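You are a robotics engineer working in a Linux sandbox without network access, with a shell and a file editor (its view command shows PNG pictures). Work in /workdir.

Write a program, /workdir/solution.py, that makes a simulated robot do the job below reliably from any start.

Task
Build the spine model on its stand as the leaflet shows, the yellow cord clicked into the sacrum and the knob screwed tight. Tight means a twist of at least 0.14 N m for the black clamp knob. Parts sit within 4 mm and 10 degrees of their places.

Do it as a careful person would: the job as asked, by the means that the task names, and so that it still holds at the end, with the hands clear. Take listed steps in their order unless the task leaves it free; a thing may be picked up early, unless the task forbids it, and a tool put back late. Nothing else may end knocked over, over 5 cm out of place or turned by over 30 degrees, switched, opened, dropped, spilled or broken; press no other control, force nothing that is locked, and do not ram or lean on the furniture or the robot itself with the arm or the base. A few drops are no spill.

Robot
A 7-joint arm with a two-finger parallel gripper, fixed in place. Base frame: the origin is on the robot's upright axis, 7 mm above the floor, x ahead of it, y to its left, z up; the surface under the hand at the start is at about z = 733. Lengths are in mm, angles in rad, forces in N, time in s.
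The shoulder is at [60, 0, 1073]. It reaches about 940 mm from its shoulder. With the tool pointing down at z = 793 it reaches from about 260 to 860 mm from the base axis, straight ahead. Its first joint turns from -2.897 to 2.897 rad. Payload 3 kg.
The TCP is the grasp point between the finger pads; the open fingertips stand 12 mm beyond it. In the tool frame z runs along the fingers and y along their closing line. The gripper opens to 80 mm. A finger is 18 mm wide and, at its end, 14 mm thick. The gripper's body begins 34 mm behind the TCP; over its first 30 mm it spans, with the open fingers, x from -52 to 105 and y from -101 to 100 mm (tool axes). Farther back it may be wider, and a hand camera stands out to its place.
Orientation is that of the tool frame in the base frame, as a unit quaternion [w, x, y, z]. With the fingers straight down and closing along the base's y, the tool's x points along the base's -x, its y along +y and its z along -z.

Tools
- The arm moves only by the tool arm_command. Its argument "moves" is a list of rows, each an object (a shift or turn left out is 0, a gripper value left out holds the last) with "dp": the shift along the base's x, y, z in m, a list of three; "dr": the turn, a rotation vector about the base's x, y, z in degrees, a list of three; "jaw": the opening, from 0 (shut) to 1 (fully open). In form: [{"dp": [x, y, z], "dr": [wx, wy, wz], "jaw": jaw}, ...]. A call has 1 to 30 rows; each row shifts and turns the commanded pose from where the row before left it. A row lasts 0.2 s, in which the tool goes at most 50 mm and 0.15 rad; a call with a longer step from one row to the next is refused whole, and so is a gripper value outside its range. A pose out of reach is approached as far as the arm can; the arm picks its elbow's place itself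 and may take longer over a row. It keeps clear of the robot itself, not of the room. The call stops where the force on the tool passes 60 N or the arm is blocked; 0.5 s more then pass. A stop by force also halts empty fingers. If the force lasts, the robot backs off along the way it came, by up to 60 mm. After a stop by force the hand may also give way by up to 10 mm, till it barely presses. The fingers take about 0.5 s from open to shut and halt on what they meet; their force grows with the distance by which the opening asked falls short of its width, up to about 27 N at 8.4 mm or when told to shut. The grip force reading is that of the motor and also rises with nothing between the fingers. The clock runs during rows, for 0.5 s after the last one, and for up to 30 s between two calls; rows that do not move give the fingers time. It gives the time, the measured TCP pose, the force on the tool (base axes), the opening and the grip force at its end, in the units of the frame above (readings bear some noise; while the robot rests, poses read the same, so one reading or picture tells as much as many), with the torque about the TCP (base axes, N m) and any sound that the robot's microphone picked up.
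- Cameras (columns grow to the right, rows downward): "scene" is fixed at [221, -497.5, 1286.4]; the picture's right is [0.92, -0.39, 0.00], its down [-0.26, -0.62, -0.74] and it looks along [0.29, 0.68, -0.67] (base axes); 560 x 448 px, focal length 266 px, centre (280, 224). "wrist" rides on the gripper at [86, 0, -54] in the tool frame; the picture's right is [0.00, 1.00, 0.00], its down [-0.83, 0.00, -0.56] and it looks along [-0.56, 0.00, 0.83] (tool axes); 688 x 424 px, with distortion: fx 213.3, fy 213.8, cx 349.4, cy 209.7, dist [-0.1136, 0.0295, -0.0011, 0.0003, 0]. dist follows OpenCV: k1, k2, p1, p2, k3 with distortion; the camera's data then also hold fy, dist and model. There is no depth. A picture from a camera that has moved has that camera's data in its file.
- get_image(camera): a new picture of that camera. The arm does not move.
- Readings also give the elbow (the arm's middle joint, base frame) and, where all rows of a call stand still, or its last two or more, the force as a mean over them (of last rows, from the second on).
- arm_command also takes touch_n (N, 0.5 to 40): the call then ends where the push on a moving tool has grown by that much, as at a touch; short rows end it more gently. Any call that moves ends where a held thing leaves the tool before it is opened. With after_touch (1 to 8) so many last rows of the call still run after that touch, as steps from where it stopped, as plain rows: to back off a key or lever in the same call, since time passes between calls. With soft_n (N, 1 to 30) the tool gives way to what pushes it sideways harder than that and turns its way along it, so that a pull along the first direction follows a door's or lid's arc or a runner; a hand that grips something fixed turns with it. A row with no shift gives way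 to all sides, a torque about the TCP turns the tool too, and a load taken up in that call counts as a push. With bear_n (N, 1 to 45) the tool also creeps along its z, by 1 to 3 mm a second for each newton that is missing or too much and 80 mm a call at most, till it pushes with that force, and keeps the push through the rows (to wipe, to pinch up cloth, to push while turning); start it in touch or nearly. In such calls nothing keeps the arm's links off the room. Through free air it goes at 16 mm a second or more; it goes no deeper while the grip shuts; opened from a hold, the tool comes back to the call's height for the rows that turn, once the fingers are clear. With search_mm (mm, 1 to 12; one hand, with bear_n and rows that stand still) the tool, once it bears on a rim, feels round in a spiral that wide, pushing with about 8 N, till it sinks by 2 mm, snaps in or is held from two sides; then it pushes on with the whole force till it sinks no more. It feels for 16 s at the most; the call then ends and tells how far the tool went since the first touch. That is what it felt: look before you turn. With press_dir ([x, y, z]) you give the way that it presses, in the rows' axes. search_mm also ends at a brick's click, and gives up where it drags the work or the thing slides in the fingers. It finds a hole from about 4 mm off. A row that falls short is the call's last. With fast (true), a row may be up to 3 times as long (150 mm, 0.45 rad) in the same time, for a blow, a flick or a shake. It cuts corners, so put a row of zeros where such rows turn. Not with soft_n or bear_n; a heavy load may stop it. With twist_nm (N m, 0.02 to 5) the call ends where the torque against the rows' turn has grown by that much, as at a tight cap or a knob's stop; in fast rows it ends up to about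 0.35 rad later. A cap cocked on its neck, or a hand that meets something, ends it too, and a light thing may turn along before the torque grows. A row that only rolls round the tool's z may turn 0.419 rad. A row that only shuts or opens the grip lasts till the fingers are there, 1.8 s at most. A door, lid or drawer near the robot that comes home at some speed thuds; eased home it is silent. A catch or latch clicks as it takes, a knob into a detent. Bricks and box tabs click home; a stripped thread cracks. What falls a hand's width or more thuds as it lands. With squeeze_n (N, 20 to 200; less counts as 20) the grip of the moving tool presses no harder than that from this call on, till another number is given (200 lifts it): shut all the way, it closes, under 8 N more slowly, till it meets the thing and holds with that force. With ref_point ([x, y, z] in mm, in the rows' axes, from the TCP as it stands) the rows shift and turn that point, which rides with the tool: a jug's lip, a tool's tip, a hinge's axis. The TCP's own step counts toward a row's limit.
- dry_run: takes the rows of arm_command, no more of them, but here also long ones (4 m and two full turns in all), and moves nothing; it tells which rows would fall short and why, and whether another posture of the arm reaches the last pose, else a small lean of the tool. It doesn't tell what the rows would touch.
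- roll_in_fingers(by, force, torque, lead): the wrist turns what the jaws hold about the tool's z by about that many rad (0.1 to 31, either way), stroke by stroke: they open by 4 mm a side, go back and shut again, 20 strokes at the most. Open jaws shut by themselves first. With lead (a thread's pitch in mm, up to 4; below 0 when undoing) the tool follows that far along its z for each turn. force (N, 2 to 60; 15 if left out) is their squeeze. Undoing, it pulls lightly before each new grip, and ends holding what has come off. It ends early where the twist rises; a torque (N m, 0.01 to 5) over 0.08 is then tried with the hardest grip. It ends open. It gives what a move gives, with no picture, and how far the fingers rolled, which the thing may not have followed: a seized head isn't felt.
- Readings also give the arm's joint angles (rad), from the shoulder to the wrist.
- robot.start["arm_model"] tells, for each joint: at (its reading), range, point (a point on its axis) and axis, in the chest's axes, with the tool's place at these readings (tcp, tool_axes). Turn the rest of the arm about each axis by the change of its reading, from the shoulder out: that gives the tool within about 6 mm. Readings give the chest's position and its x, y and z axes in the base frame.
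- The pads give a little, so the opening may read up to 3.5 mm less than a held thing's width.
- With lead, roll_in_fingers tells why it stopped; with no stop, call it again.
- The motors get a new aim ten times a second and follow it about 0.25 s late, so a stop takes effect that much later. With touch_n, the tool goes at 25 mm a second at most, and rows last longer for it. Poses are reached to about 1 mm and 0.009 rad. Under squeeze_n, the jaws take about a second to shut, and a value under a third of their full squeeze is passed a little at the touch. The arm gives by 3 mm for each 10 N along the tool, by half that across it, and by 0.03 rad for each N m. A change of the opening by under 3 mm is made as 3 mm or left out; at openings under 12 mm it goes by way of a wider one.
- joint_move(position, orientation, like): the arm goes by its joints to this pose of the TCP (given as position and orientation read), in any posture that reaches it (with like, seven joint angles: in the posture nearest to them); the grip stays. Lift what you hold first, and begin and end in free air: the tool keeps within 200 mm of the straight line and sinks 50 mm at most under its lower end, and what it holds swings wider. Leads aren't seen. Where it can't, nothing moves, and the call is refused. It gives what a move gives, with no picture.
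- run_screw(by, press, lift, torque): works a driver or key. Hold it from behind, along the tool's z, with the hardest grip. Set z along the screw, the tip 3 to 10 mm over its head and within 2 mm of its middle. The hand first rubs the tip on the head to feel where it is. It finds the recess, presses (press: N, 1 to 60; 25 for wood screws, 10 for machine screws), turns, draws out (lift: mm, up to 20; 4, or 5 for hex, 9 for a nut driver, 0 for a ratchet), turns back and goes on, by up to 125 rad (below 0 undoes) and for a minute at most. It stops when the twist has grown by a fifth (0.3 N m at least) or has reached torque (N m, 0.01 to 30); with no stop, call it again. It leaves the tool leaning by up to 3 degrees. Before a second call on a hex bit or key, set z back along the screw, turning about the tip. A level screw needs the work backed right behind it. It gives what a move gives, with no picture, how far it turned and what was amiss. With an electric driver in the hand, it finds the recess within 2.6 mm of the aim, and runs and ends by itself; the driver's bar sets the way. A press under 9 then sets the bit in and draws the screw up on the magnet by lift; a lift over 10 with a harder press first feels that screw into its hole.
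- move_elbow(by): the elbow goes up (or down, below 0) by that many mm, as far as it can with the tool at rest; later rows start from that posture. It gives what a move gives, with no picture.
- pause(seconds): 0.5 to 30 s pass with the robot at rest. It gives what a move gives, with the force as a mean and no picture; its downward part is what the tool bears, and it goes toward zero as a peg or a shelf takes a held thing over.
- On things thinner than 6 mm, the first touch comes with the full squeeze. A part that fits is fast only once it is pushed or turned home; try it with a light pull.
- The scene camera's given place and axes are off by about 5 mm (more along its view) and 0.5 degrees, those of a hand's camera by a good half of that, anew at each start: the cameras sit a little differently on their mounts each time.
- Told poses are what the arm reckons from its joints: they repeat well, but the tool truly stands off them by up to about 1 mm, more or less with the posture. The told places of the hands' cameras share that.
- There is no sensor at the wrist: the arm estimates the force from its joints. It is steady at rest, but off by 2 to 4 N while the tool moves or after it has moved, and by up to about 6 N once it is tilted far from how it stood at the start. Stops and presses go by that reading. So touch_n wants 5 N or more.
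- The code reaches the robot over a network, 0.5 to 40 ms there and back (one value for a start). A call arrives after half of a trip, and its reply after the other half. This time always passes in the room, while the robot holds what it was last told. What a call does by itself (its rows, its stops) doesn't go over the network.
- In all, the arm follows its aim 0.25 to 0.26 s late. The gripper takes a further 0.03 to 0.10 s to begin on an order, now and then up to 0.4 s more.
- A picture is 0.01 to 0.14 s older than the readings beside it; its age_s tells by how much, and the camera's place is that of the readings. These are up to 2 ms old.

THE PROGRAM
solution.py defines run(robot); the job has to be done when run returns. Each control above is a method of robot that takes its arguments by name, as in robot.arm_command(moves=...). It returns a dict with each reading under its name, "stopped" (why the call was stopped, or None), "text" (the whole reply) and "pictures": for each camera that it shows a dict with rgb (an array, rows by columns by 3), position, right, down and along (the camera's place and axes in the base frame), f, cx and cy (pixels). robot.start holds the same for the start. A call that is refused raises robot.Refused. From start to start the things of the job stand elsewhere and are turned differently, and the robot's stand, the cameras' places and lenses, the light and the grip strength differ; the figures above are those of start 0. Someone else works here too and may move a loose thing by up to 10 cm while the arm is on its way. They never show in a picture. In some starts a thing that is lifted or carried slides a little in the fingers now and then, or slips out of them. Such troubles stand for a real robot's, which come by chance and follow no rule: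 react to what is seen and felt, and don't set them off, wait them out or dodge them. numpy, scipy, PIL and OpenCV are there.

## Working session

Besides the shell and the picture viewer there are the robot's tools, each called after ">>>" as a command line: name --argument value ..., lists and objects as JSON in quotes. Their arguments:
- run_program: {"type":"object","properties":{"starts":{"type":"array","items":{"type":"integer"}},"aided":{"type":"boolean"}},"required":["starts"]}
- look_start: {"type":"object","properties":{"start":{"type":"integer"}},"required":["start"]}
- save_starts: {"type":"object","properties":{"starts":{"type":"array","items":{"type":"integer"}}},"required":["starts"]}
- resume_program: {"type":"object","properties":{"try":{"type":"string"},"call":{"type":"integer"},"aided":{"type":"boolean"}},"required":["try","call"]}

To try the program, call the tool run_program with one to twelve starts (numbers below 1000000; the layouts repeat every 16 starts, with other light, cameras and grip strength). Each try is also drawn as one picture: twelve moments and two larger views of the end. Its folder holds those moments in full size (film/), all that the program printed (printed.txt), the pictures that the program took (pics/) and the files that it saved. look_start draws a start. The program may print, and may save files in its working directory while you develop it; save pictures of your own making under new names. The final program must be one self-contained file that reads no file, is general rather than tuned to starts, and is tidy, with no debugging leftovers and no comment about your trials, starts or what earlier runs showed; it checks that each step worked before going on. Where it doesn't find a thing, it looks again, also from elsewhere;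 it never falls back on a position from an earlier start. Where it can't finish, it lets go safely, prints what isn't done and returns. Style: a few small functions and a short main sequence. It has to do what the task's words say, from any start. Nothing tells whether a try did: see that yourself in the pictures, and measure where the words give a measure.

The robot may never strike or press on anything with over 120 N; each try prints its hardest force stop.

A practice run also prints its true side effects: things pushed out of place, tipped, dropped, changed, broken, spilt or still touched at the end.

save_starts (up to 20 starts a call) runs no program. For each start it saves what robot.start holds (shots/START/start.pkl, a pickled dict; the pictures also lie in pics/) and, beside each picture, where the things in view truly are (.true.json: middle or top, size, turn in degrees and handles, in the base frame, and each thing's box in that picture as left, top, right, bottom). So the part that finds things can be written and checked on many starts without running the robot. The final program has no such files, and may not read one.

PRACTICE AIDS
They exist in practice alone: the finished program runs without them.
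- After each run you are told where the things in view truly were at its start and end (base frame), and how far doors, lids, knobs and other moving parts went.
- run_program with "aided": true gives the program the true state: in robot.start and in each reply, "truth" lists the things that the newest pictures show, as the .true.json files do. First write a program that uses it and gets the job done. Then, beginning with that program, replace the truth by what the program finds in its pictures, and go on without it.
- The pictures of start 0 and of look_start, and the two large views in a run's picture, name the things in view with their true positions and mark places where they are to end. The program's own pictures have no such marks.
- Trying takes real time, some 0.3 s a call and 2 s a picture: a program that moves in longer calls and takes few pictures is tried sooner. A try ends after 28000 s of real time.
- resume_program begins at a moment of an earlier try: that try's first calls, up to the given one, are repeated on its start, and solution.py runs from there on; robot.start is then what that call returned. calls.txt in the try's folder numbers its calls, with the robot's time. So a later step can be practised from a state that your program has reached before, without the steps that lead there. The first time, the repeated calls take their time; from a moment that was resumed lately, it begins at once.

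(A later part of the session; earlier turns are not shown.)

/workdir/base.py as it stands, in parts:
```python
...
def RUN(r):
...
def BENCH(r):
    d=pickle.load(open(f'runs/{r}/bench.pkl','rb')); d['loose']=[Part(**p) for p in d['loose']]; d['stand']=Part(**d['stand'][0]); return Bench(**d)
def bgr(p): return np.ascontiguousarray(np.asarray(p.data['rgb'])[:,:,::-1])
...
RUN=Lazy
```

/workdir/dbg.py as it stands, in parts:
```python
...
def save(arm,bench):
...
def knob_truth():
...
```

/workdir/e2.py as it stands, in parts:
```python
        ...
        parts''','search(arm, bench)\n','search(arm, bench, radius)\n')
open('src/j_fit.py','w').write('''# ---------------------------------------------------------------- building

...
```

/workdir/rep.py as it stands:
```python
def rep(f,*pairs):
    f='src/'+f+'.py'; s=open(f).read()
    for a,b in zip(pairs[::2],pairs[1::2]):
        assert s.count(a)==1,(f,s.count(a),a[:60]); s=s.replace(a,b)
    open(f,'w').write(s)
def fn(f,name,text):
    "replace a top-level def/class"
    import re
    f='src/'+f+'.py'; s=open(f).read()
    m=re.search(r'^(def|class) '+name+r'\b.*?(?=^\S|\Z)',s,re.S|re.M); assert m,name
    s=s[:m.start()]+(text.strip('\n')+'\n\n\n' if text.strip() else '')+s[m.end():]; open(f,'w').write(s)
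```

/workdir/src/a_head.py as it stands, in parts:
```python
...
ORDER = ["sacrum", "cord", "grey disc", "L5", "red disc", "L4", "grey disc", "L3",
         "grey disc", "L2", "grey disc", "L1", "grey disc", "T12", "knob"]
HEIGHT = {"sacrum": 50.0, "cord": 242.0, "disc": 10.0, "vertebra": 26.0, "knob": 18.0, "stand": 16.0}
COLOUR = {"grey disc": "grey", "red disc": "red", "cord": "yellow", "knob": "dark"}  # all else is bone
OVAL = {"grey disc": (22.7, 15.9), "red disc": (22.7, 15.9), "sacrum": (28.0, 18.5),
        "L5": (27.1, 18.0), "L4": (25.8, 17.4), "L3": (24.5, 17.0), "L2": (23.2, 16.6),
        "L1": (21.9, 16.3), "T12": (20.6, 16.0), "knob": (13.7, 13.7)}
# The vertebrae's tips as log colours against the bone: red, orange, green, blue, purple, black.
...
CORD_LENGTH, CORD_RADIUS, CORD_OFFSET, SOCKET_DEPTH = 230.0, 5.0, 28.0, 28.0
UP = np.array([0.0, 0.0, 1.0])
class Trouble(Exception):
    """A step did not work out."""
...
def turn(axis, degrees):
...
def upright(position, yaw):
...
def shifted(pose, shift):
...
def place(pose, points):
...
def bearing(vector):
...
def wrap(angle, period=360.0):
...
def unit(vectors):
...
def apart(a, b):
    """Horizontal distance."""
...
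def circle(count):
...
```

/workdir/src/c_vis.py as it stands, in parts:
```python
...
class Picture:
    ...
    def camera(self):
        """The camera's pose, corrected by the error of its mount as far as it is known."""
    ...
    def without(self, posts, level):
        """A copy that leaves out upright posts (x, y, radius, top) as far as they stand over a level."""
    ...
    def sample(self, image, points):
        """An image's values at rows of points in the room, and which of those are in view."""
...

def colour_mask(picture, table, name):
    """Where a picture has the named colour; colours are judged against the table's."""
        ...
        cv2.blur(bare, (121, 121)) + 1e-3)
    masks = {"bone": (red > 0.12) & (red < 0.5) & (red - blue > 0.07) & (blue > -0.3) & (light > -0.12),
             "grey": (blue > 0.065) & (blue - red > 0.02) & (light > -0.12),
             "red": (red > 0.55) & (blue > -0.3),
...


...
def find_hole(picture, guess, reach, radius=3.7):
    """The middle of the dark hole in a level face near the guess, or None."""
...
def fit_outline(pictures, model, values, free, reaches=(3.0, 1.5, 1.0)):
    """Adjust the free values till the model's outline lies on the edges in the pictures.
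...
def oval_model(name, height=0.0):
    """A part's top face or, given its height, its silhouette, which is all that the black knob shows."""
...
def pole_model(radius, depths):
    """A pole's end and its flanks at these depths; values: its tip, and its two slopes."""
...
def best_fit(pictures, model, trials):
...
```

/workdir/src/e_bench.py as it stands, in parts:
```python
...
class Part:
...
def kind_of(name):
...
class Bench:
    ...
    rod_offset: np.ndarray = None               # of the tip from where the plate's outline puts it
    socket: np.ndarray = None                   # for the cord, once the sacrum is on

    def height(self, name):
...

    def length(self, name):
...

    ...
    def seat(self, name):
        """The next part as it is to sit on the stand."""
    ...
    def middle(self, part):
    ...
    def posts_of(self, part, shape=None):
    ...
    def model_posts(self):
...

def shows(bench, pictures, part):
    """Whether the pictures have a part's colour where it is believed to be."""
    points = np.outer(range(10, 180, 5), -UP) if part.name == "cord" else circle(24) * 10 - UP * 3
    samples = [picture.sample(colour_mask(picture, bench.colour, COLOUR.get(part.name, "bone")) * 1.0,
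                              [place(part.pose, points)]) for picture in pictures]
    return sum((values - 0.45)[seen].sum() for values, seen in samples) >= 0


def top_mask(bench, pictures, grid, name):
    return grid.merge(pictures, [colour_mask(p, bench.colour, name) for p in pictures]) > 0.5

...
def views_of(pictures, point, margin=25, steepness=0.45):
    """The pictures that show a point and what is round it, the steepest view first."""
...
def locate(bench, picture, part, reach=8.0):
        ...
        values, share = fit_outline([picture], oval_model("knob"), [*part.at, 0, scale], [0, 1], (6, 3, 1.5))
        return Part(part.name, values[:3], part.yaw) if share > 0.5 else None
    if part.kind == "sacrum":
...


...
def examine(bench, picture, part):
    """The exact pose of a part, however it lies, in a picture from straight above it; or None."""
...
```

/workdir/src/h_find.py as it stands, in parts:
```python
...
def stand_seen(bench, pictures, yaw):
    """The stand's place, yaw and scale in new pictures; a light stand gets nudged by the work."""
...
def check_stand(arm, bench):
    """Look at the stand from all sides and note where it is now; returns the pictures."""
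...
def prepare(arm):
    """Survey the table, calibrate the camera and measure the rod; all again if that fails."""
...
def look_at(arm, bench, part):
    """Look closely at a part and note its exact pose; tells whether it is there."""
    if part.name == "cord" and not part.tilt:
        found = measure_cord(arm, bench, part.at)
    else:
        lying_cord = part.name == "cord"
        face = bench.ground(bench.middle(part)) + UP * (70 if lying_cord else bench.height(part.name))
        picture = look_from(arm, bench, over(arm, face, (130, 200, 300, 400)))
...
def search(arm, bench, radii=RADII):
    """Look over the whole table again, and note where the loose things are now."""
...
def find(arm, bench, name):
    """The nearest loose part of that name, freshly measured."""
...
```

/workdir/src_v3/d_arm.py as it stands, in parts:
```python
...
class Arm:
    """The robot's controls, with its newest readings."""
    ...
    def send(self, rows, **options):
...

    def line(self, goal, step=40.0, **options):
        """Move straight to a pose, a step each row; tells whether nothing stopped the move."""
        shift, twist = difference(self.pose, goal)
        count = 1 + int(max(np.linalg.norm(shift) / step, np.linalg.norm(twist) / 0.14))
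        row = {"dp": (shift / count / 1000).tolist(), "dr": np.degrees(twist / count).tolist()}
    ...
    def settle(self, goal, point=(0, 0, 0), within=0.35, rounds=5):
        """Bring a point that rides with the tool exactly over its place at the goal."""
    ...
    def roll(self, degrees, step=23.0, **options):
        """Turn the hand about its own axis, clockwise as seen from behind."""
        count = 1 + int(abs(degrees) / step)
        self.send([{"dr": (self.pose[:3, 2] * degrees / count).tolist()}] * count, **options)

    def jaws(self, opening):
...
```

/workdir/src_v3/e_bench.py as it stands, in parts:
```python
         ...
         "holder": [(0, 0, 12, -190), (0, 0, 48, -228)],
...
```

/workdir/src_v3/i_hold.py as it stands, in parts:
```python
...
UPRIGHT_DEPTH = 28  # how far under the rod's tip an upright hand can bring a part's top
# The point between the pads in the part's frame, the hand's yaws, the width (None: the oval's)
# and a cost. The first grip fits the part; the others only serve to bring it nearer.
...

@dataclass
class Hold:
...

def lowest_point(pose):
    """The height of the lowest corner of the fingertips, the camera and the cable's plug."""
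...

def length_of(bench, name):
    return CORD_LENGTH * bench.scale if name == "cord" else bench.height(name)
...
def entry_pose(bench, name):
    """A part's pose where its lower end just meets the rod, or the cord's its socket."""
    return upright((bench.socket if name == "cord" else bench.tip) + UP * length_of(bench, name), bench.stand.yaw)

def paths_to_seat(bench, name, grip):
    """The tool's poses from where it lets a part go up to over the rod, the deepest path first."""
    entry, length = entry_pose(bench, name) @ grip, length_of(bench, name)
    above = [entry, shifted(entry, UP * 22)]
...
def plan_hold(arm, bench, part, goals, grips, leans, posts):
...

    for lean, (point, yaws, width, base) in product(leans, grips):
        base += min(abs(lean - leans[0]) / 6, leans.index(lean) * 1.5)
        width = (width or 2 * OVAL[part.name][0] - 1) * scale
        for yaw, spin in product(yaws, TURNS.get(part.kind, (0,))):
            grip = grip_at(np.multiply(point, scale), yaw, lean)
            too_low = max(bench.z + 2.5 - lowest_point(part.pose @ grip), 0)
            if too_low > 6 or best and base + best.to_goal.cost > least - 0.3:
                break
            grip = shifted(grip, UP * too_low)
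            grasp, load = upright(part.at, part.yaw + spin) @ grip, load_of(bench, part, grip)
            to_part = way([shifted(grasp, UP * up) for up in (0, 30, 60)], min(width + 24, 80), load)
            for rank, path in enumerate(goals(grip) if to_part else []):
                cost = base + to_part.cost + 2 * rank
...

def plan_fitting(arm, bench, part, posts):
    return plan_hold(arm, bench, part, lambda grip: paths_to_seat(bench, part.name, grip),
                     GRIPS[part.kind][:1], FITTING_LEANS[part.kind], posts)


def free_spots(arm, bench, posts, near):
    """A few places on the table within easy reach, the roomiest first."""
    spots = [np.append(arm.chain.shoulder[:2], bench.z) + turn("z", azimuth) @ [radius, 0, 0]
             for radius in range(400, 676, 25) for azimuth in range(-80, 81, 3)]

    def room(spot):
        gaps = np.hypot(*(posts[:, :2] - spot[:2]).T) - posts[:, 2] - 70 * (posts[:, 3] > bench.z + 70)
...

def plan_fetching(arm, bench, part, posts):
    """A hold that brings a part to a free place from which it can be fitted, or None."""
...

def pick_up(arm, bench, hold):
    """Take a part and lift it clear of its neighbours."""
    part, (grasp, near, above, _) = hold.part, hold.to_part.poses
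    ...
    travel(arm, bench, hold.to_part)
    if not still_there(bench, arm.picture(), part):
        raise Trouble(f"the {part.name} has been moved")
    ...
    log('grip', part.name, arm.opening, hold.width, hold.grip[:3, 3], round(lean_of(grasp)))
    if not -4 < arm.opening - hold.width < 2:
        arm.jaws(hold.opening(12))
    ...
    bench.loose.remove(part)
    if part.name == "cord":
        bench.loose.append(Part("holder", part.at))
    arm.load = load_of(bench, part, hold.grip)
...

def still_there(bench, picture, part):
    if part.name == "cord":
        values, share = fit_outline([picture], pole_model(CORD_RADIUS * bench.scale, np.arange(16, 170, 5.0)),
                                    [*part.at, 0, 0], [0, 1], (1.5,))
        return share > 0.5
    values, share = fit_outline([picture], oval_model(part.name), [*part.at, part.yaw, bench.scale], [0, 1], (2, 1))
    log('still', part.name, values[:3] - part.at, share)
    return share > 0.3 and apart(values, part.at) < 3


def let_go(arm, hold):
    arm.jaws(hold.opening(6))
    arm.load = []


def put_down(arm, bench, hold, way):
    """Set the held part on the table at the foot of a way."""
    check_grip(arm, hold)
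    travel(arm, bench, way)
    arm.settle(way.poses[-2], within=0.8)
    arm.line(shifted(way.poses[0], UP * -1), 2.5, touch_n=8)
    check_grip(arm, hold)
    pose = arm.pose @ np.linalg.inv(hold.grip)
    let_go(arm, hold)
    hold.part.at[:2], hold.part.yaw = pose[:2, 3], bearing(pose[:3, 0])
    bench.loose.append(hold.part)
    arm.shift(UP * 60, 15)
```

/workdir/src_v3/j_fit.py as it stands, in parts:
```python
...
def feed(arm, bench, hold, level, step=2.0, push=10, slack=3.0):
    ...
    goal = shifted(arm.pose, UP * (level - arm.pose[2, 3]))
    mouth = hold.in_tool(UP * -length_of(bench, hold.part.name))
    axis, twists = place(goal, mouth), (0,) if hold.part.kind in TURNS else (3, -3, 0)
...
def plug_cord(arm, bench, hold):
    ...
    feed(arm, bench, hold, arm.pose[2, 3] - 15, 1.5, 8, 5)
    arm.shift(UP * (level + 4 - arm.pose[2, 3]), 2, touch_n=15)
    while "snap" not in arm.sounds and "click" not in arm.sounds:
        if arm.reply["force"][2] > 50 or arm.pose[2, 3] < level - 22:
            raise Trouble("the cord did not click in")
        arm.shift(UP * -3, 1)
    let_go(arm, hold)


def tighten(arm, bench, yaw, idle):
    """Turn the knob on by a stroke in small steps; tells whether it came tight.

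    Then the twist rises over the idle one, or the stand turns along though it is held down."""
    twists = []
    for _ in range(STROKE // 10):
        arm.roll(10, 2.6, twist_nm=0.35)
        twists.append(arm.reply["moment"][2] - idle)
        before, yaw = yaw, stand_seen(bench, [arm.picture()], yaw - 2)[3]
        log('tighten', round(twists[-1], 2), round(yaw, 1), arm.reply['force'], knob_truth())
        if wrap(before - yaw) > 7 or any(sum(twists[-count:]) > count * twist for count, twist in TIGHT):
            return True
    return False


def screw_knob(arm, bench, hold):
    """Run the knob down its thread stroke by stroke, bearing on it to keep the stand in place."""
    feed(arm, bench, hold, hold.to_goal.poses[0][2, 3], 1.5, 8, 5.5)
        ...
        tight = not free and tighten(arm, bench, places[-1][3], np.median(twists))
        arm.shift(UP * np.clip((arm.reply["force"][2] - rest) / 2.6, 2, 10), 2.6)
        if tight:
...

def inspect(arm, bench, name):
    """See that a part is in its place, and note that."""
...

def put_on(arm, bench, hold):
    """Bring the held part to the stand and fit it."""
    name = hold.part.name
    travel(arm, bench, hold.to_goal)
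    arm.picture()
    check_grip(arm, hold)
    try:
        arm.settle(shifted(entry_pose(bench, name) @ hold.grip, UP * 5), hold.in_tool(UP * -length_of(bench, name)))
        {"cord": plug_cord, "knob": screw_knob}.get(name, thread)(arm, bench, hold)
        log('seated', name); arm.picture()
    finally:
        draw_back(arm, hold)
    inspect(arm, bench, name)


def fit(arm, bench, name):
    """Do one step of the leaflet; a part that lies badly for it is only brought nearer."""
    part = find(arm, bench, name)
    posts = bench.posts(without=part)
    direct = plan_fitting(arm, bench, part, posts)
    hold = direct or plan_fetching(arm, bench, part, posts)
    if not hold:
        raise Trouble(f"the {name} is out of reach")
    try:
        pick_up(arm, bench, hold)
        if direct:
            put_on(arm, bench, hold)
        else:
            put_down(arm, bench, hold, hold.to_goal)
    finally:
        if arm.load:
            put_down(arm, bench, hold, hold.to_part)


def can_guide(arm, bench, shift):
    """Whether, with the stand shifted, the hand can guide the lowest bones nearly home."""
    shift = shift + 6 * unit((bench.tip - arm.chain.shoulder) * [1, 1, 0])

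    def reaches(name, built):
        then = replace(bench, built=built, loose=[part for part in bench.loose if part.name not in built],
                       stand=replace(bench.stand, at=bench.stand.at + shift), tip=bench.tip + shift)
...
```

```bash
cd /workdir; cat > ed3.py <<'E'
from rep import *
rep('a_head','"knob": (13.7, 13.7)}','"knob": (13.7, 13.7), "cord": (5.0, 5.0)}')
s=open('src/i_hold.py').read()
a=s.index('# The point between the pads'); b=s.index('@dataclass')
s=s[:a]+'''# The point between the pads in the part's frame, the hand's yaws, the width beyond the oval's
# and a cost. The first grip fits the part; the others only serve to move it on the table.
GRIPS = {"disc": [((0, 0, -3), (90,), 2, 1), ((0, 0, -3), (0,), 1, 0),
                  ((0, 0, -3), (22, -22, 70, -70, 45, -45), 1, 4)],
         "vertebra": [((0, 0, -9), (90,), -1, 1), ((0, 0, -14), (90, -90), -1, 0),
                      ((0, 0, -14), (75, -75, 105, -105), -1, 3), ((0, 0, -3), (90, -90), 0, 4),
                      ((3, 13, -10), (-28, 152), 26, 6), ((-3, 13, -10), (28, -152), 26, 6)],
         "sacrum": [((0, 11.3, -7), (0, 180), 20, 1), ((0, 11.3, -16), (0, 180), 20, 0)],
         "cord": [((0, 0, -23), (90, 75, 105), 0, 0)],
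         "knob": [((0, 0, -8.5), range(0, 360, 45), 0.6, 0)]}
LEANS = (0, 5, -5, 12, -12, 22, -22, 32, -32, 42, 50)
FITTING_LEANS = {"disc": (0, -10, 10, -20), "vertebra": (0, -12, 12, -24, 24, -36), "cord": LEANS,
                 "sacrum": (GUIDE_LEAN, -42, FLAT_LEAN, -32, 0), "knob": (0,)}
TURNS = {"disc": (0, 180), "cord": range(0, 360, 30), "knob": range(0, 360, 45)}  # that change nothing
# For a fallen part: how far under its top it is gripped, how far it is turned back so that it
# settles on the next face, and the corners (y, z) that may touch the table first.
RIGHTING = {"vertebra": (15, 118, [(60, -10), (0, 0)]), "sacrum": (40, 65, [(28, -50)]),
            "knob": (9, 75, [(14, 0), (14, -18)]), "cord": (CORD_LENGTH / 2, 0, [(CORD_RADIUS, 0)])}


'''+s[b:]
open('src/i_hold.py','w').write(s)
fn('i_hold','length_of','')
fn('i_hold','lowest_point','''
def too_low_by(bench, pose):
    """How far the fingertips, the hand's body, the camera or the cable's plug are too near the table."""
    corners = [(9, 0, 12), (-9, 0, 12), (0, 100, -34), (0, -100, -34), (102, 0, -57), (-53, 0, -45)]
    return max(bench.z + 2.5 - place(pose, corners)[:, 2].min(), 0)
''')
rep('i_hold','(bench.socket if name == "cord" else bench.tip) + UP * length_of(bench, name)','(bench.socket if name == "cord" else bench.tip) + UP * bench.length(name)',
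'@ grip, length_of(bench, name)','@ grip, bench.length(name)',
'''    for lean, (point, yaws, width, base) in product(leans, grips):
        base += min(abs(lean - leans[0]) / 6, leans.index(lean) * 1.5)
        width = (width or 2 * OVAL[part.name][0] - 1) * scale
        for yaw, spin in product(yaws, TURNS.get(part.kind, (0,))):
            grip = grip_at(np.multiply(point, scale), yaw, lean)
            too_low = max(bench.z + 2.5 - lowest_point(part.pose @ grip), 0)
            if too_low > 6 or best and base + best.to_goal.cost > least - 0.3:
                break
            grip = shifted(grip, UP * too_low)
            grasp, load = upright(part.at, part.yaw + spin) @ grip, load_of(bench, part, grip)
''','''    for lean, (point, yaws, extra, base) in product(leans, grips):
        base += min(abs(lean - leans[0]) / 6, leans.index(lean) * 1.5)
        for yaw, spin in product(yaws, TURNS.get(part.kind, (0,))):
            frame = part.pose @ upright(0 * UP, spin)
            grasp = frame @ grip_at(np.multiply(point, scale), yaw, lean)
            if too_low_by(bench, grasp) > 6 or best and base + best.to_goal.cost > least - 0.3:
                continue
            grasp = shifted(grasp, UP * too_low_by(bench, grasp))
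            grip = np.linalg.inv(frame) @ grasp
            width = (2 * np.hypot(*grip[:2, 1] * OVAL[part.name]) + extra) * scale
            load = load_of(bench, part, grip)
''')
fn('i_hold','plan_fitting','''
def plan_fitting(arm, bench, part, posts):
    """A hold that brings a part to the stand, or None; only the cord may lie for that."""
    grips, leans = GRIPS[part.kind][:1], FITTING_LEANS[part.kind]
    if part.tilt and part.name == "cord":
        grips = [(grips[0][0], range(0, 360, 30), 0, 0)]
        leans = [side + lean for lean in LEANS for side in (90, -90)]
    elif part.tilt:
        return None
    return plan_hold(arm, bench, part, lambda grip: paths_to_seat(bench, part.name, grip), grips, leans, posts)
''')
fn('i_hold','plan_fetching','''
def plan_move(arm, bench, part, there, posts):
    """A hold that sets a part down elsewhere on the table, or None."""
    def goals(grip):
        goal = there.pose @ grip
        return [] if too_low_by(bench, goal) > 0.1 else [[shifted(goal, UP * up) for up in (0, 30, 60)]]

    if any((np.hypot(*(posts[:, :2] - (x, y)).T) < posts[:, 2] + r).any() for x, y, r, _ in bench.posts_of(there)):
        return None
    if not part.tilt:
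        return plan_hold(arm, bench, part, goals, GRIPS[part.kind], LEANS, posts)
    leans = sorted(range(-175, 181, 5), key=lambda lean: abs(abs(lean) + part.tilt))
    return plan_hold(arm, bench, part, goals, [(UP * -RIGHTING[part.kind][0], (90, -90), 0, 0)], leans, posts)


def plan_fetching(arm, bench, part, posts):
    """A hold that brings a part to a free place from which it can be fitted, or None."""
    for spot, spin in product(free_spots(arm, bench, posts, part.at), (0, 90, -90, 180)):
        there = Part(part.name, spot + UP * bench.height(part.name), part.yaw + spin)
        hold = plan_fitting(arm, bench, there, posts) and plan_move(arm, bench, part, there, posts)
        if hold:
            return hold
    return None


def plan_righting(arm, bench, part, posts):
    """A hold that turns a fallen part back, or at least lays it where that can be done; or None."""
    depth, angle, corners = RIGHTING[part.kind]
    for back, spot, yaw in product((angle, 0), free_spots(arm, bench, posts, part.at), (90, -90, 0, 180)):
        there = Part(part.name, 0 * UP, bearing(spot - arm.chain.shoulder) + yaw, part.tilt + back)
        held, *feet = place(there.pose, np.insert([(0, -depth), *corners], 0, 0, axis=1) * bench.scale)
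        there.at = spot - [*held[:2], min(foot[2] for foot in feet)]
        hold = plan_move(arm, bench, part, there, posts)
        if hold:
            return hold
    return None
''')
rep('i_hold','''            to_part = way([shifted(grasp, UP * up) for up in (0, 30, 60)], min(width + 24, 80), load)
            for rank, path in enumerate(goals(grip) if to_part else []):''','''            paths = goals(grip)
            to_part = paths and way([shifted(grasp, UP * up) for up in (0, 30, 60)], min(width + 24, 80), load)
            for rank, path in enumerate(paths if to_part else []):''',
'''    if not -4 < arm.opening - hold.width < 2:''','''    if abs(arm.opening + 1 - hold.width) > leeway:''',
'''def pick_up(arm, bench, hold):
    """Take a part and lift it clear of its neighbours."""''','''def pick_up(arm, bench, hold, leeway):
    """Take a part and, if it is as wide as it should be, lift it clear of its neighbours."""''',
'''    if part.name == "cord":
        bench.loose.append(Part("holder", part.at))''','''    if part.name == "cord" and not part.tilt:
        bench.fixed.extend(bench.posts_of(part)[1:])''',
'''    hold.part.at[:2], hold.part.yaw = pose[:2, 3], bearing(pose[:3, 0])
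    bench.loose.append(hold.part)
''','''    bench.loose.append(replace(hold.part, at=pose[:3, 3], yaw=bearing(pose[:3, 0]), tilt=hold.part.tilt and -tilt))
''','''    let_go(arm, hold)
    bench''','''    tilt = np.degrees(np.arccos(np.clip(pose[2, 2], -1, 1)))
    let_go(arm, hold)
    bench''')
fn('i_hold','put_down','''
def put_down(arm, bench, hold, way):
    """Set the held part on the table at the foot of a way."""
    check_grip(arm, hold)
    travel(arm, bench, way)
    arm.settle(way.poses[-2], within=0.8)
    arm.line(shifted(way.poses[0], UP * -2), 2.5, touch_n=8)
    check_grip(arm, hold)
    pose = arm.pose @ np.linalg.inv(hold.grip)
    let_go(arm, hold)
    arm.shift(UP * 60, 15)
    if hold.part.tilt:
        search(arm, bench)
    else:
        bench.loose.append(Part(hold.part.name, pose[:3, 3], bearing(pose[:3, 0])))


def put_back(arm, bench, hold):
    """Return the held part to where it was taken, or else set it on whatever is under it."""
    try:
        put_down(arm, bench, hold, hold.to_part)
    finally:
        if arm.load:
            arm.shift(UP * (bench.z - arm.pose[2, 3]), 5, touch_n=8)
            let_go(arm, hold)
            arm.shift(UP * 60, 15)
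''')
fn('i_hold','still_there','''
def still_there(bench, picture, part):
    """Check a part's place by its outline or, where that does not show, by its colour."""
    if part.tilt or not views_of([picture], part.at, 0, 0.3):
        return shows(bench, [picture], replace(part, at=bench.middle(part)) if part.name != "cord" else part)
    if part.name == "cord":
        model, values = pole_model(CORD_RADIUS * bench.scale, np.arange(16, 170, 5.0)), [*part.at, 0, 0]
    else:
        model, values = oval_model(part.name), [*part.at, part.yaw, bench.scale]
    values, share = fit_outline([picture], model, values, [0, 1], (2, 1))
    log('still', part.name, values[:3] - part.at, share)
    return share > 0.3 and apart(values, part.at) < 3
''')
rep('d_arm','''        """Turn the hand about its own axis, clockwise as seen from behind."""
        count = 1 + int(abs(degrees) / step)
        self.send([{"dr": (self.pose[:3, 2] * degrees / count).tolist()}] * count, **options)''',
'''        """Turn the hand clockwise about its own axis; tells whether nothing stopped it."""
        count = 1 + int(abs(degrees) / step)
        return not self.send([{"dr": (self.pose[:3, 2] * degrees / count).tolist()}] * count, **options)["stopped"]''')
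rep('e_bench','''    socket: np.ndarray = None                   # for the cord, once the sacrum is on
''','''    socket_offset: np.ndarray = None            # of the cord's socket, in the stand's frame

    @property
    def socket(self):
        return place(self.stand.pose, self.socket_offset)
''')
rep('j_fit','length_of(bench, hold.part.name)','bench.length(hold.part.name)','''    arm.shift(UP * (level + 4 - arm.pose[2, 3]), 2, touch_n=15)
''','''    arm.shift(UP * (level + 4 - arm.pose[2, 3]), 2, touch_n=15)
    if hold.part.tilt:  # off the table it could only be taken by the very fingertips
        arm.jaws(hold.opening(4))
        arm.shift(unit(arm.pose[:3, 2] * [1, 1, 0]) * 7, 2)
        arm.jaws(0)
''','np.clip((arm.reply["force"][2] - rest) / 2.6, 2, 10)','np.clip((arm.reply["force"][2] - rest) / 2.6, 0, 10)')
fn('j_fit','tighten','''
def tighten(arm, bench, yaw, idle):
    """Turn the knob on by a stroke in small steps; tells whether it came tight.

    Then the twist stops the hand or stays over the idle one, or the stand turns along though held down."""
    twists, stops = [], 0
    for _ in range(STROKE // 10):
        if stops:
            arm.shift(UP * -7, 2.6)  # a stop also ends the push
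        stops = 0 if arm.roll(10, 2.6, twist_nm=0.35) else stops + 1
        twists.append(arm.reply["moment"][2] - idle)
        before, yaw = yaw, stand_seen(bench, [arm.picture()], yaw - 2)[3]
        log('tighten', stops, round(twists[-1], 2), round(yaw, 1), arm.reply['force'], knob_truth())
        if stops > 1 or wrap(before - yaw) > 7 or any(sum(twists[-count:]) > count * twist for count, twist in TIGHT):
            return True
    return False
''')
s=open('src/j_fit.py').read(); s=s[:s.index('def inspect(')]
s+='''def put_on(arm, bench, hold):
    """Bring the held part to the stand and fit it."""
    name = hold.part.name
    travel(arm, bench, hold.to_goal)
    check_grip(arm, hold)
    pictures = views_of([arm.picture()], bench.stand.at, 0) if name == "sacrum" else [arm.picture()]
    if pictures and abs(lean_of(arm.pose)) < 30 and apart(stand_seen(bench, pictures, bench.stand.yaw), bench.tip) > 4:
        raise Trouble("the stand has been moved")
    try:
        arm.settle(shifted(entry_pose(bench, name) @ hold.grip, UP * 5), hold.in_tool(UP * -bench.length(name)))
        {"cord": plug_cord, "knob": screw_knob}.get(name, thread)(arm, bench, hold)
        log('seated', name); arm.picture()
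    finally:
        draw_back(arm, hold)


def fit(arm, bench, name):
    """Put a part on the stand and return True; one that lies badly for that is only laid better."""
    part = find(arm, bench, name)
    posts = bench.posts(without=part)
    direct = plan_fitting(arm, bench, part, posts)
    hold = direct or (plan_righting if part.tilt else plan_fetching)(arm, bench, part, posts)
    if not hold:
        raise Trouble(f"the {name} is out of reach")
    try:
        pick_up(arm, bench, hold, 3 if direct else 14)
        if direct:
            put_on(arm, bench, hold)
        else:
            put_down(arm, bench, hold, hold.to_goal)
    finally:
        if arm.load:
            put_back(arm, bench, hold)
    return bool(direct)


# ---------------------------------------------------------------- checking and correcting

def way_down(arm, bench, grasp, opening):
    """The way straight down along the rod to a grasp, or None."""
    heights = np.linspace(0, bench.tip[2] + 60 - grasp[2, 3], 6)
    return way_to(arm.chain, bench, [shifted(grasp, UP * up) for up in heights], bench.posts(), opening)


def nudge(arm, bench, moves, opening):
    """Grip at the stand and make the first of these small moves that is in reach; tells whether one was."""
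    for start, end in moves:
        way = way_down(arm, bench, start, opening)
        if way:
            arm.jaws(opening)
            travel(arm, bench, way)
            if arm.line(shifted(start, UP * 20), 15) and arm.line(start, 3, touch_n=12):
                arm.settle(start)
                arm.jaws(0)
                arm.line(end, 3, 0.03)
                arm.jaws(opening)
            arm.shift(UP * (way.poses[-2][2, 3] - arm.pose[2, 3]), 20)
            return True
    return False


def straighten(arm, bench, part, askew):
    """Turn the top disc or vertebra back about the rod, as far as the hand gets round it."""
    def grasp(yaw, lean):
        return part.pose @ grip_at(UP * (0.8 if part.kind == "disc" else -9), yaw, lean)

    opening = 2 * OVAL[part.name][0] * bench.scale + 16
    return nudge(arm, bench, (
        (grasp(yaw + angle * share, lean), grasp(yaw + angle * (share - 1), lean))
        for angle in np.clip(askew, [-50, -20], [50, 20]) for share in (0.5, 1, 0)
        for yaw, lean in ((90, 0), (90, GUIDE_LEAN), (-90, FLAT_LEAN))
        if way_down(arm, bench, grasp(yaw + angle * (share - 1), lean), opening)), opening)


def askew_by(bench, pictures, part):
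    """How far the top disc or vertebra is turned from its place; a disc stands out only by its tint."""
    for picture in pictures if part.kind == "disc" else ():
        red, green, blue = (picture.rgb / np.exp([bench.colour[0], 0, bench.colour[1]])).transpose(2, 0, 1)
        tint = blue - np.maximum(red, green) if part.name == "grey disc" else red - 1.3 * green
        full = np.percentile(picture.sample(tint, [part.at + circle(24) * 10])[0], 75)
        picture.rgb = np.dstack([np.clip(tint / max(full, 1), 0, 0.8) * 60] * 3)
    model = oval_model(part.name, 8 * (part.kind == "disc"))
    values = best_fit(pictures, model, ([*part.at, part.yaw + yaw, bench.scale] for yaw in range(-90, 90, 5)))
    values, share = fit_outline(pictures, model, values, [0, 1, 3, 4], (2, 1, 1))
    log('askew', part.name, round(values[3] - part.yaw, 1), round(share, 2), values[:2] - part.at[:2])
    return values[3] - part.yaw if share > 0.3 else 0


def find_socket(bench, pictures):
    guess = place(bench.stand.pose, np.array([0, CORD_OFFSET, HEIGHT["sacrum"]]) * bench.scale)
    holes = [find_hole(picture, guess, 4, 5.6 * bench.scale) for picture in pictures]
    log('socket', guess, holes)
    return np.mean([hole for hole in holes if hole is not None] or [guess], 0)


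def inspect(arm, bench, name):
    """Whether a part is seen in its place on the stand; one that sits askew is turned straight."""
    for tries_left in range(5, -1, -1):
        log('inspect', name)
        views = check_stand(arm, bench)
        part = bench.seat(name)
        pictures = [view.without(bench.model_posts(), part.at[2]) for view in views]
        if not shows(bench, pictures, part):
            return False
        if name == "sacrum":
            bench.socket_offset = place(np.linalg.inv(bench.stand.pose), find_socket(bench, views))
        askew = askew_by(bench, pictures, part) if part.kind in ("disc", "vertebra") else 0
        if abs(askew) < 6 or not tries_left or not straighten(arm, bench, part, askew):
            break
    if abs(askew) > 10:
        print(f"Not done: the {name} sits {abs(askew):.0f} degrees askew.")
    return True


def can_guide(arm, bench, shift):
    """Whether, with the stand shifted, the hand can guide the lowest bones nearly home."""
    shift = shift + 6 * unit((bench.tip - arm.chain.shoulder) * [1, 1, 0])

    def reaches(name, built):
        then = replace(bench, built=built, loose=[part for part in bench.loose if part.name not in built],
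                       stand=replace(bench.stand, at=bench.stand.at + shift), tip=bench.tip + shift)
        point, yaws, *_ = GRIPS[kind_of(name)][0]
        return any(way_to(arm.chain, then, path, then.posts(), 70)
                   for lean, yaw in product(FITTING_LEANS[kind_of(name)], yaws)
                   for path in paths_to_seat(then, name, grip_at(np.multiply(point, bench.scale), yaw, lean))[3:4])

    return reaches("sacrum", []) and reaches("L5", ORDER[:3])


def draw_stand_in(arm, bench):
    """Slide a stand that is too far off a little nearer, by the foot of its rod."""
    def is_free(shift):
        return all(apart(part.at, place(bench.stand.pose, (x, y, 0)) + shift) > radius + 34
                   for part in bench.loose for x, y, radius, _ in POSTS["stand"])

    inward = bearing(arm.chain.shoulder - bench.tip)
    shifts = [turn("z", inward + aside) @ [by, 0, 0] for by in (20, 35, 47, 65) for aside in (0, 20, -20)]
    shift = next((shift for shift in [0 * UP, *filter(is_free, shifts)] if can_guide(arm, bench, shift)), 0 * UP)
    grasps = [grip_at(bench.stand.at + UP * 60, inward + yaw, GUIDE_LEAN) for yaw in (120, -120, 90, -90, 180)]
    log('DRAW', shift)
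    if shift.any() and nudge(arm, bench, [(grasp, shifted(grasp, shift)) for grasp in grasps], 40):
        bench.stand.at, bench.tip = bench.stand.at + shift, bench.tip + shift
        check_stand(arm, bench)


def do_step(arm, bench, name):
    """Do one step of the leaflet; after any trouble, look at everything again and try anew."""
    upset = False
    for _ in range(9):
        save(arm, bench)
        try:
            if upset and inspect(arm, bench, name) and name not in ("cord", "knob"):
                return
            if upset:
                search(arm, bench)
            upset = fit(arm, bench, name)
            if upset and inspect(arm, bench, name):
                return
        except Trouble as trouble:
            print(f"Trying again: {trouble}.")
            log('TROUBLE', trouble)
            upset = True
    raise Trouble(f"the {name} could not be fitted")


'''
s=s.replace('''    pictures = views_of([arm.picture()], bench.stand.at, 0) if name == "sacrum" else [arm.picture()]
    if pictures and abs(lean_of(arm.pose)) < 30 and apart(stand_seen(bench, pictures, bench.stand.yaw), bench.tip) > 4:
''','''    sees_plate = abs(lean_of(arm.pose)) < 30
    if sees_plate and apart(stand_seen(bench, [arm.picture()], bench.stand.yaw), bench.tip) > 4:
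''').replace('''            upset = fit(arm, bench, name)
            if upset and inspect(arm, bench, name):
                return
''','''            upset = False
            if not fit(arm, bench, name):
                continue
            if inspect(arm, bench, name):
                return
            raise Trouble(f"the {name} is not seen in its place")
''')
open('src/j_fit.py','w').write(s)
E
python3 ed3.py
cat > main.py <<'E'
def run(robot):
    arm, done = Arm(robot), []
    try:
        bench = prepare(arm)
        done = bench.built
        draw_stand_in(arm, bench)
        for name in ORDER:
            do_step(arm, bench, name)
            done.append(name)
        rise(arm, bench)
        print("The spine model is built.")
    except (Trouble, robot.Refused) as trouble:
        print(f"Stopped: {trouble}. Not done: {', '.join(ORDER[len(done):]) or 'raising the hand'}.")
E
cat > x12.py <<'E'
import traceback as _tb
_run=run
def run(robot):
    try: _run(robot)
    except Exception:
        log('CRASH',_tb.format_exc()); print('CRASH',_tb.format_exc()[-200:])
    Arm(robot).picture()
E
sed -i 's/b.socket=place(b.stand.pose,np.array(\[0,28,50\])\*s); b.cord_top=.*/b.socket_offset=np.array([0,28,50])*s/; s/b.loose.append(Part(.holder.,p.at))/b.fixed.extend(b.posts_of(p)[1:])/' tp.py
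(python3 tp.py 0 1 2 4703 4 5 6 4707 > v/a.txt 2>&1 &  python3 tp.py 8 9 10 11 2012 13 14 2015 > v/b.txt 2>&1; wait); cat v/a.txt v/b.txt | sed -E 's/\([0-9,]*\)//g'
```

```text
0 4s sa:l-50 co: gr:l-10 L5:F32w66l-12 re:l-10 L4:l-12 gr:l-10 L3:l-12 gr:l-10 L2:l-24 gr:l-10 L1:g26 gr:g10 T1: kn:
1 4s sa:l-42 co: gr: L5: re:F22w47 L4: gr: L3: gr: L2:F32w62 gr: L1:g24 gr:g9 T1: kn:
2 6s sa:l-50 co:l5 gr: L5:l-12 re: L4: gr: L3:F5w47 gr:F50w45 L2: gr: L1:g26 gr:F-32w32g10 T1: kn:
3 6s sa:NOFETCH
4 4s sa:l-42 co: gr:l10g59 L5:l24 re:g16 L4: gr: L3:l-12 gr: L2: gr: L1:g27 gr:l-10g9 T1: kn:
5 3s sa:l-50 co: gr: L5: re: L4: gr: L3: gr:F42w32 L2: gr: L1:g28 gr:g12 T1: kn:
6 2s sa:l-42 co: gr: L5: re: L4: gr: L3:l12 gr:F0w32 L2: gr: L1:l-12g26 gr:g10 T1: kn:
7 3s sa:l-42 co: gr: L5:l12 re: L4: gr:l-10 L3: gr: L2: gr: L1:g30 gr:F0w35g13 T1: kn:F5w28
8 2s sa:l-50 co: gr: L5: re: L4: gr: L3: gr: L2: gr:F-12w40 L1:g24 gr:F-22w32g9 T1: kn:
9 5s sa:l-50 co: gr:l10 L5: re: L4: gr: L3: gr:F0w32 L2: gr: L1:g27 gr:F12w32g10 T1:l12 kn:F12w27
10 2s sa:l-50 co: gr:l10 L5: re: L4: gr: L3:l-12 gr: L2: gr:F0w40 L1:l-12g22 gr:F5w32g7 T1: kn:
11 2s sa:l-42 co: gr: L5:F32w66 re:l-20 L4: gr: L3: gr: L2: gr: L1:g21 gr: T1: kn:
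12 1s sa:l-42 co: gr: L5: re: L4: gr: L3: gr:F0w32 L2: gr: L1:g24 gr:g8 T1: kn:
13 1s sa:l-50 co: gr:F0w32 L5: re: L4: gr: L3: gr: L2: gr: L1:g24 gr:g8 T1: kn:
14 3s sa:l-50 co: gr: L5:F32w52 re: L4: gr: L3: gr: L2: gr: L1:g27 gr:F0w32g11 T1: kn:F5w28
15 3s sa:l65 co: gr: L5: re: L4: gr: L3: gr: L2: gr:F5w40 L1:g25 gr:g9 T1: kn:
```

```bash
cd /workdir; python3 - <<'E'
from rep import *
rep('d_arm','''    def line(self, goal, step=40.0, **options):
        """Move straight to a pose, a step each row; tells whether nothing stopped the move."""''','''    def line(self, goal, step=40.0, radians=0.14, **options):
        """Move straight to a pose, so far each row; tells whether nothing stopped the move."""''','np.linalg.norm(twist) / 0.14','np.linalg.norm(twist) / radians')
E
cat > ti7.py <<'E'
from ti2 import *
import base
C=pickle.load(open('v/cases.pkl','rb')); last=None
L=[]; base.log=lambda *a:L.append(a)
def share(bench,pictures,part):
    points = np.outer(range(10, 180, 5), -UP) if part.name == "cord" else circle(24) * 10 - UP * 3
    S=[picture.sample(colour_mask(picture, bench.colour, COLOUR.get(part.name, "bone")) * 1.0,[place(part.pose, points)]) for picture in pictures]
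    return np.concatenate([v[s] for v,s in S]).mean()
for i,c in enumerate(C):
    n=c['n']
    if c['r']!=last: P=RUN(c['r']); b=BENCH(c['r']); last=c['r']; print('\n',last,end=' ')
    b.built=c['built'][:-1]; b.stand.at[:2]=b.tip[:2]=c['at'][:2]; b.stand.yaw=c['yaw']; part=b.seat(n); V=[P[k] for k in c['ks']]
    pics=[p.without(b.model_posts(),part.at[2]) for p in V]; s=share(b,pics,part)
    a=askew_by(b,pics,part)-wrap(c['t']['yaw']-c['yaw'],180) if part.kind in('disc','vertebra') else 0
    b.built=c['built']; s2=0
    if n!='knob': nx=b.seat(ORDER[len(b.built)]); s2=share(b,[p.without(b.model_posts(),nx.at[2]) for p in V],nx)
    print('%s %.2f/%.2f e%.1f'%(n[:2],s,s2,a),end=' | ')
E
sed -i "s/d\['stand'\]=Part(\*\*d\['stand'\]\[0\]); return Bench(\*\*d)/d['stand']=Part(**d['stand'][0]); d['loose']=[p for p in d['loose'] if p.name!='holder']; d.pop('socket',0); d['socket_offset']=np.array([0,28,50])*d['scale']; return Bench(**d)/" base.py; python3 ti7.py
cat > ti8.py <<'E'
from tc import *
import base
L=[]; base.log=lambda *a:L.append(a)
for r in sys.argv[1:]:
    P=RUN(r); b=BENCH(r); txt=''; seen=set()
    for l in open(f'runs/{r}/log.txt'):
        if l.startswith('   pic'): last=int(l.split()[1])
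        m=re.findall(r"name='([\w ]+)', at=array\(\[(.*?)\]\)",l)
        if l.startswith('look_at') and kind_of(m[0][0]) in('vertebra','knob','sacrum') and (m[-1][0],m[-1][1][:3]) not in seen:
            seen.add((m[-1][0],m[-1][1][:3])); L.clear(); f=examine(b,P[last],Part(m[0][0],np.array(m[0][1].split(','),float)))
            txt+=' %s t%s %s'%(f and f.name[:3],f and int(f.tilt),[round(float(x),2) for a in L for x in a if not isinstance(x,str)])
    print(r,txt)
for r,k,n,at in (('020_start5',15,'sacrum',(551,147)),('018_start5',11,'sacrum',(551,147)),('018_start5',10,'sacrum',(551,147)),('020_start5',5,'knob',(528,-438)),('020_start5',26,'L1',(704,88)),('024_start2',230,'cord',(688,-4)),('024_start2',37,'cord',(688,-4))):
    P=RUN(r); b=BENCH('021_start5' if '5' in r[-1] else r); L.clear(); f=examine(b,P[k],Part(n,np.array([*at,b.z+b.height(n)])))
    print(n,f and (b.middle(f).round(1),round(f.yaw),f.tilt),L,P[k].camera[:3,3].round(),[(t['centre'],t['yaw']) for t in P[k].truth if short(t['name'])==n])
E
python3 ti8.py 024_start8 024_start7 024_start13 024_start15 024_start1 | sed 's/np.float..//g'
```

```text
 024_start8 sa 1.00/0.00 e0.0 | co 0.81/0.00 e0.0 | gr 1.00/0.00 e-0.7 | L5 1.00/0.00 e0.7 | re 1.00/-0.00 e-1.5 | L4 0.98/0.00 e-0.4 | gr 1.00/0.00 e-0.4 | L3 1.00/0.00 e-0.8 | gr 1.00/-0.00 e-0.7 | L2 1.00/0.00 e-0.8 | gr 1.00/0.02 e-2.0 | L1 0.94/0.00 e-1.1 | gr 0.69/0.05 e0.4 | T1 0.76/0.21 e0.5 | 
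 024_start7 sa 1.00/0.00 e0.0 | co 1.00/0.00 e0.0 | gr 1.00/0.00 e-0.8 | L5 0.98/0.00 e-0.4 | re 1.00/0.00 e-0.2 | L4 0.99/0.00 e-0.5 | gr 1.00/0.00 e-0.9 | L3 0.97/0.00 e-1.1 | gr 1.00/0.00 e-0.4 | L2 0.95/0.00 e-0.9 | gr 0.92/0.01 e-0.2 | L1 0.93/0.00 e-1.5 | gr 0.60/0.01 e-1.0 | T1 0.69/0.20 e-0.2 | kn 1.00/0.00 e0.0 | 
 024_start13 sa 1.00/-0.00 e0.0 | co 0.82/0.00 e0.0 | gr 1.00/0.00 e-0.4 | L5 0.94/0.00 e-0.9 | re 1.00/0.00 e-0.4 | L4 0.93/0.00 e-0.6 | gr 1.00/0.00 e-0.3 | L3 0.95/0.00 e-0.8 | gr 1.00/0.00 e-0.3 | L2 0.87/0.00 e-1.0 | gr 0.89/0.01 e-0.8 | L1 0.54/0.00 e-0.2 | gr 0.59/0.04 e-0.9 | T1 0.46/0.36 e0.3 | kn 1.00/0.00 e0.0 | 
 024_start15 sa 1.00/0.00 e0.0 | co 0.99/0.00 e0.0 | gr 1.00/0.00 e0.1 | L5 0.97/0.00 e0.5 | re 1.00/0.00 e-1.0 | L4 0.96/0.00 e0.1 | gr 1.00/0.00 e1.0 | L3 0.97/0.00 e-0.3 | gr 1.00/0.00 e-1.0 | L2 0.93/0.00 e-0.5 | gr 0.92/-0.00 e-1.1 | L1 0.61/0.00 e0.3 | gr 0.54/0.01 e-1.7 | T1 0.49/0.37 e0.1 | 
 024_start1 sa 1.00/0.00 e0.0 | co 1.00/0.00 e0.0 | gr 1.00/0.00 e-0.2 | L5 1.00/0.00 e0.5 | re 1.00/0.00 e-0.2 | L4 1.00/0.00 e0.4 | gr 1.00/0.00 e-1.8 | L3 1.00/0.00 e-1.0 | gr 0.99/0.00 e-2.1 | 024_start8  sac t0 [0.0] L2 t0 [0.81] L3 t0 [0.81] L4 t0 [0.79] T12 t0 [0.81] L1 t0 [0.83] L5 t0 [0.81] L4 t0 [0.76] L3 t0 [0.8] L3 t0 [0.8] L2 t0 [0.82] L2 t-180 [1.01] kno t0 [1.53, 30.0, 0.96]
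024_start7  sac t0 [0.05] L5 t0 [0.75] L4 t0 [0.76] L3 t0 [0.8] L2 t0 [0.78] L1 t0 [0.81] T12 t0 [0.81] kno t0 [1.54, 37.0, 1.02] kno t0 [1.54, 35.0, 1.0]
024_start13  sac t0 [0.01] L5 t0 [0.75] L4 t0 [0.78] L3 t0 [0.82] L2 t0 [0.78] L1 t0 [0.8] T12 t0 [0.75] kno t0 [1.54, 29.7, 1.03]
024_start15  L2 t0 [0.79] L4 t0 [0.78] T12 t0 [0.79] L5 t0 [0.8] L1 t0 [0.82] L3 t0 [0.82] sac t0 [0.03] L5 t0 [0.77] L4 t0 [0.8] L2 t0 [0.81] L1 t0 [0.81] T12 t0 [0.8] T12 t0 [0.79] kno t0 [1.62, 33.23, 0.98] None tNone [2.4, 46.0]
024_start1  sac t0 [0.06] L5 t0 [0.78] L4 t0 [0.78] L3 t0 [0.8] L2 t0 [0.8] L2 t0 [0.82]
sacrum (array([553.4, 146.6, 771.3]), 120, -90) [('lying', 'sacrum', (1.1956877519717648), (96.13929435954748))] [ 476.  195. 1072.] [([551.0, 147.0, 770.0], 119.0)]
sacrum (array([548.9, 149.8, 771.3]), 120, -90) [('lying', 'sacrum', (1.2539071051812516), (107.04152840789442))] [550. 147. 921.] [([551.0, 147.0, 770.0], 119.0)]
sacrum (array([545.6, 144.5, 771.3]), 119, -90) [('lying', 'sacrum', (1.2200735482536356), (104.21087249541499))] [ 605.  190. 1073.] [([551.0, 147.0, 770.0], 119.0)]
knob None [('lying', 'knob', (1.3372453376444795), (32.69394008926349))] [ 526. -439.  906.] [([528.0, -438.0, 756.0], 153.0)]
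L1 None [] [704. 109. 906.] [([706.0, 108.0, 755.0], -13.0)]
cord (array([687.5,  -4.5, 749.7]), 178, -90) [('lying', 'cord', (0.9961167535011448), (10.333392895220413))] [ 712.  -11. 1061.] [([688.0, -4.0, 750.0], -2.0)]
cord None [('lying', 'cord', (0.8090357183109755), (10.704592781594442))] [ 693.   -7. 1061.] [([688.0, -4.0, 750.0], -2.0)]
```

```bash
cd /workdir; python3 - <<'E'
from rep import *
rep('c_vis','def colour_mask(picture, table, name):','def colour_mask(picture, table, name, shade=0.12):','(blue > -0.3) & (light > -0.12)','(blue > -0.3) & (light > -shade)','(blue - red > 0.02) & (light > -0.12)','(blue - red > 0.02) & (light > -shade)')
fn('e_bench','shows','''
def shows(bench, pictures, part):
    """Whether the pictures have a part's colour where it is believed to be, if in the hand's shadow."""
    points = np.outer(range(10, 180, 5), -UP) if part.name == "cord" else circle(24) * 10 - UP * 0.8 * bench.length(part.name)
    shade = 0.2 if part.name == "sacrum" else 0.6
    samples = [picture.sample(colour_mask(picture, bench.colour, COLOUR.get(part.name, "bone"), shade) * 1.0,
                              [place(part.pose, points)]) for picture in pictures]
    log('shows', part.name, np.concatenate([values[seen] for values, seen in samples] + [[0.45]]).mean())
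    return sum((values - 0.45)[seen].sum() for values, seen in samples) >= 0
''')
rep('i_hold','return shows(bench, [picture], replace(part, at=bench.middle(part)) if part.name != "cord" else part)','return shows(bench, [picture], part)')
rep('h_find','(70 if lying_cord','(120 if lying_cord')
rep('e_bench','''        return Part(part.name, values[:3], part.yaw) if share > 0.5''','''        log('knob', share)
        return Part(part.name, values[:3], part.yaw) if share > 0.5''')
s=open('ti7.py').read(); a=s.index('    points = '); b=s.index('for i,c')
open('ti7.py','w').write(s[:a]+'    shows(bench,pictures,part); return L[-1][2]\n'+s[b:].replace("a=askew_by(b,pics,part)-wrap(c['t']['yaw']-c['yaw'],180) if part.kind in('disc','vertebra') else 0","a=0").replace(" e%.1f'%(n[:2],s,s2,a)","'%(n[:2],s,s2)"))
E
python3 ti7.py; python3 ti8.py 024_start8 024_start7 024_start13 024_start15 021_start0 021_start5| sed 's/np.float..//g' | grep -o 'kno.*'; grep -h 'still knob' runs/02*/log.txt
```

```text
 024_start8 sa 0.99/0.00 | co 0.81/0.01 | gr 0.99/0.01 | L5 0.99/0.01 | re 0.99/0.01 | L4 0.99/0.01 | gr 0.99/0.01 | L3 0.99/0.01 | gr 0.99/0.01 | L2 0.99/0.01 | gr 0.99/0.01 | L1 0.99/0.01 | gr 0.99/0.01 | T1 0.99/0.19 | 
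 024_start7 sa 0.99/0.00 | co 1.00/0.01 | gr 0.99/0.01 | L5 0.99/0.01 | re 0.99/0.01 | L4 0.99/0.01 | gr 0.99/0.01 | L3 0.99/0.01 | gr 0.99/0.01 | L2 0.98/0.01 | gr 0.99/0.01 | L1 0.98/0.01 | gr 0.99/0.01 | T1 0.95/0.29 | kn 0.98/0.00 | 
 024_start13 sa 0.99/0.00 | co 0.82/0.01 | gr 0.99/0.01 | L5 0.99/0.01 | re 0.99/0.01 | L4 0.99/0.01 | gr 0.99/0.01 | L3 0.99/0.01 | gr 0.99/0.01 | L2 0.99/0.01 | gr 0.99/0.01 | L1 1.00/0.01 | gr 0.99/0.01 | T1 0.92/0.50 | kn 0.99/0.00 | 
 024_start15 sa 0.99/0.00 | co 0.99/0.01 | gr 0.99/0.01 | L5 0.99/0.01 | re 0.99/0.01 | L4 0.99/0.01 | gr 0.99/0.01 | L3 0.99/0.01 | gr 0.99/0.01 | L2 0.99/0.01 | gr 0.99/0.01 | L1 0.97/0.01 | gr 0.99/0.01 | T1 0.97/0.54 | 
 024_start1 sa 0.99/0.00 | co 0.99/0.01 | gr 0.99/0.01 | L5 0.99/0.01 | re 0.99/0.01 | L4 0.99/0.01 | gr 0.99/0.01 | L3 0.99/0.01 | gr 0.99/0.01 | kno t0 [0.88, 1.53, 30.0, 0.96]
kno t0 [0.83, 1.54, 37.0, 1.02] kno t0 [0.99, 1.54, 35.0, 1.0]
kno t0 [1.0, 1.54, 29.7, 1.03]
kno t0 [0.97, 1.62, 33.23, 0.98] None tNone [0.32, 2.4, 46.0]
kno t0 [0.75, 1.78, 42.47, 0.98]
kno t0 [0.97, 1.53, 33.0, 0.99]
knob None [('knob', (0.4166666666666667)), ('lying', 'knob', (1.3372453376444795), (32.69394008926349))] [ 526. -439.  906.] [([528.0, -438.0, 756.0], 153.0)]
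still knob [-0.32  0.61  0.  ] 0.8194444444444444
still knob [ 0.01 -0.59  0.  ] 0.5
still knob [0.43 0.17 0.  ] 0.7916666666666666
still knob [-0.55  0.5   0.  ] 0.6527777777777778
still knob [-0.35  0.01  0.  ] 0.5138888888888888
still knob [0.44 1.05 0.  ] 0.4305555555555556
still knob [-0.14 -0.21  0.  ] 0.7361111111111112
still knob [ 0.54 -0.23  0.  ] 0.6111111111111112
still knob [-0.29 -0.23  0.  ] 0.5416666666666666
still knob [1.26 0.21 0.  ] 0.5555555555555556
still knob [0.59 0.24 0.  ] 0.5138888888888888
still knob [0.82 1.15 0.  ] 0.6805555555555556
still knob [0.93 0.44 0.  ] 0.8333333333333334
still knob [-0.14  0.08  0.  ] 0.5972222222222222
still knob [0.43 0.61 0.  ] 0.5138888888888888
```

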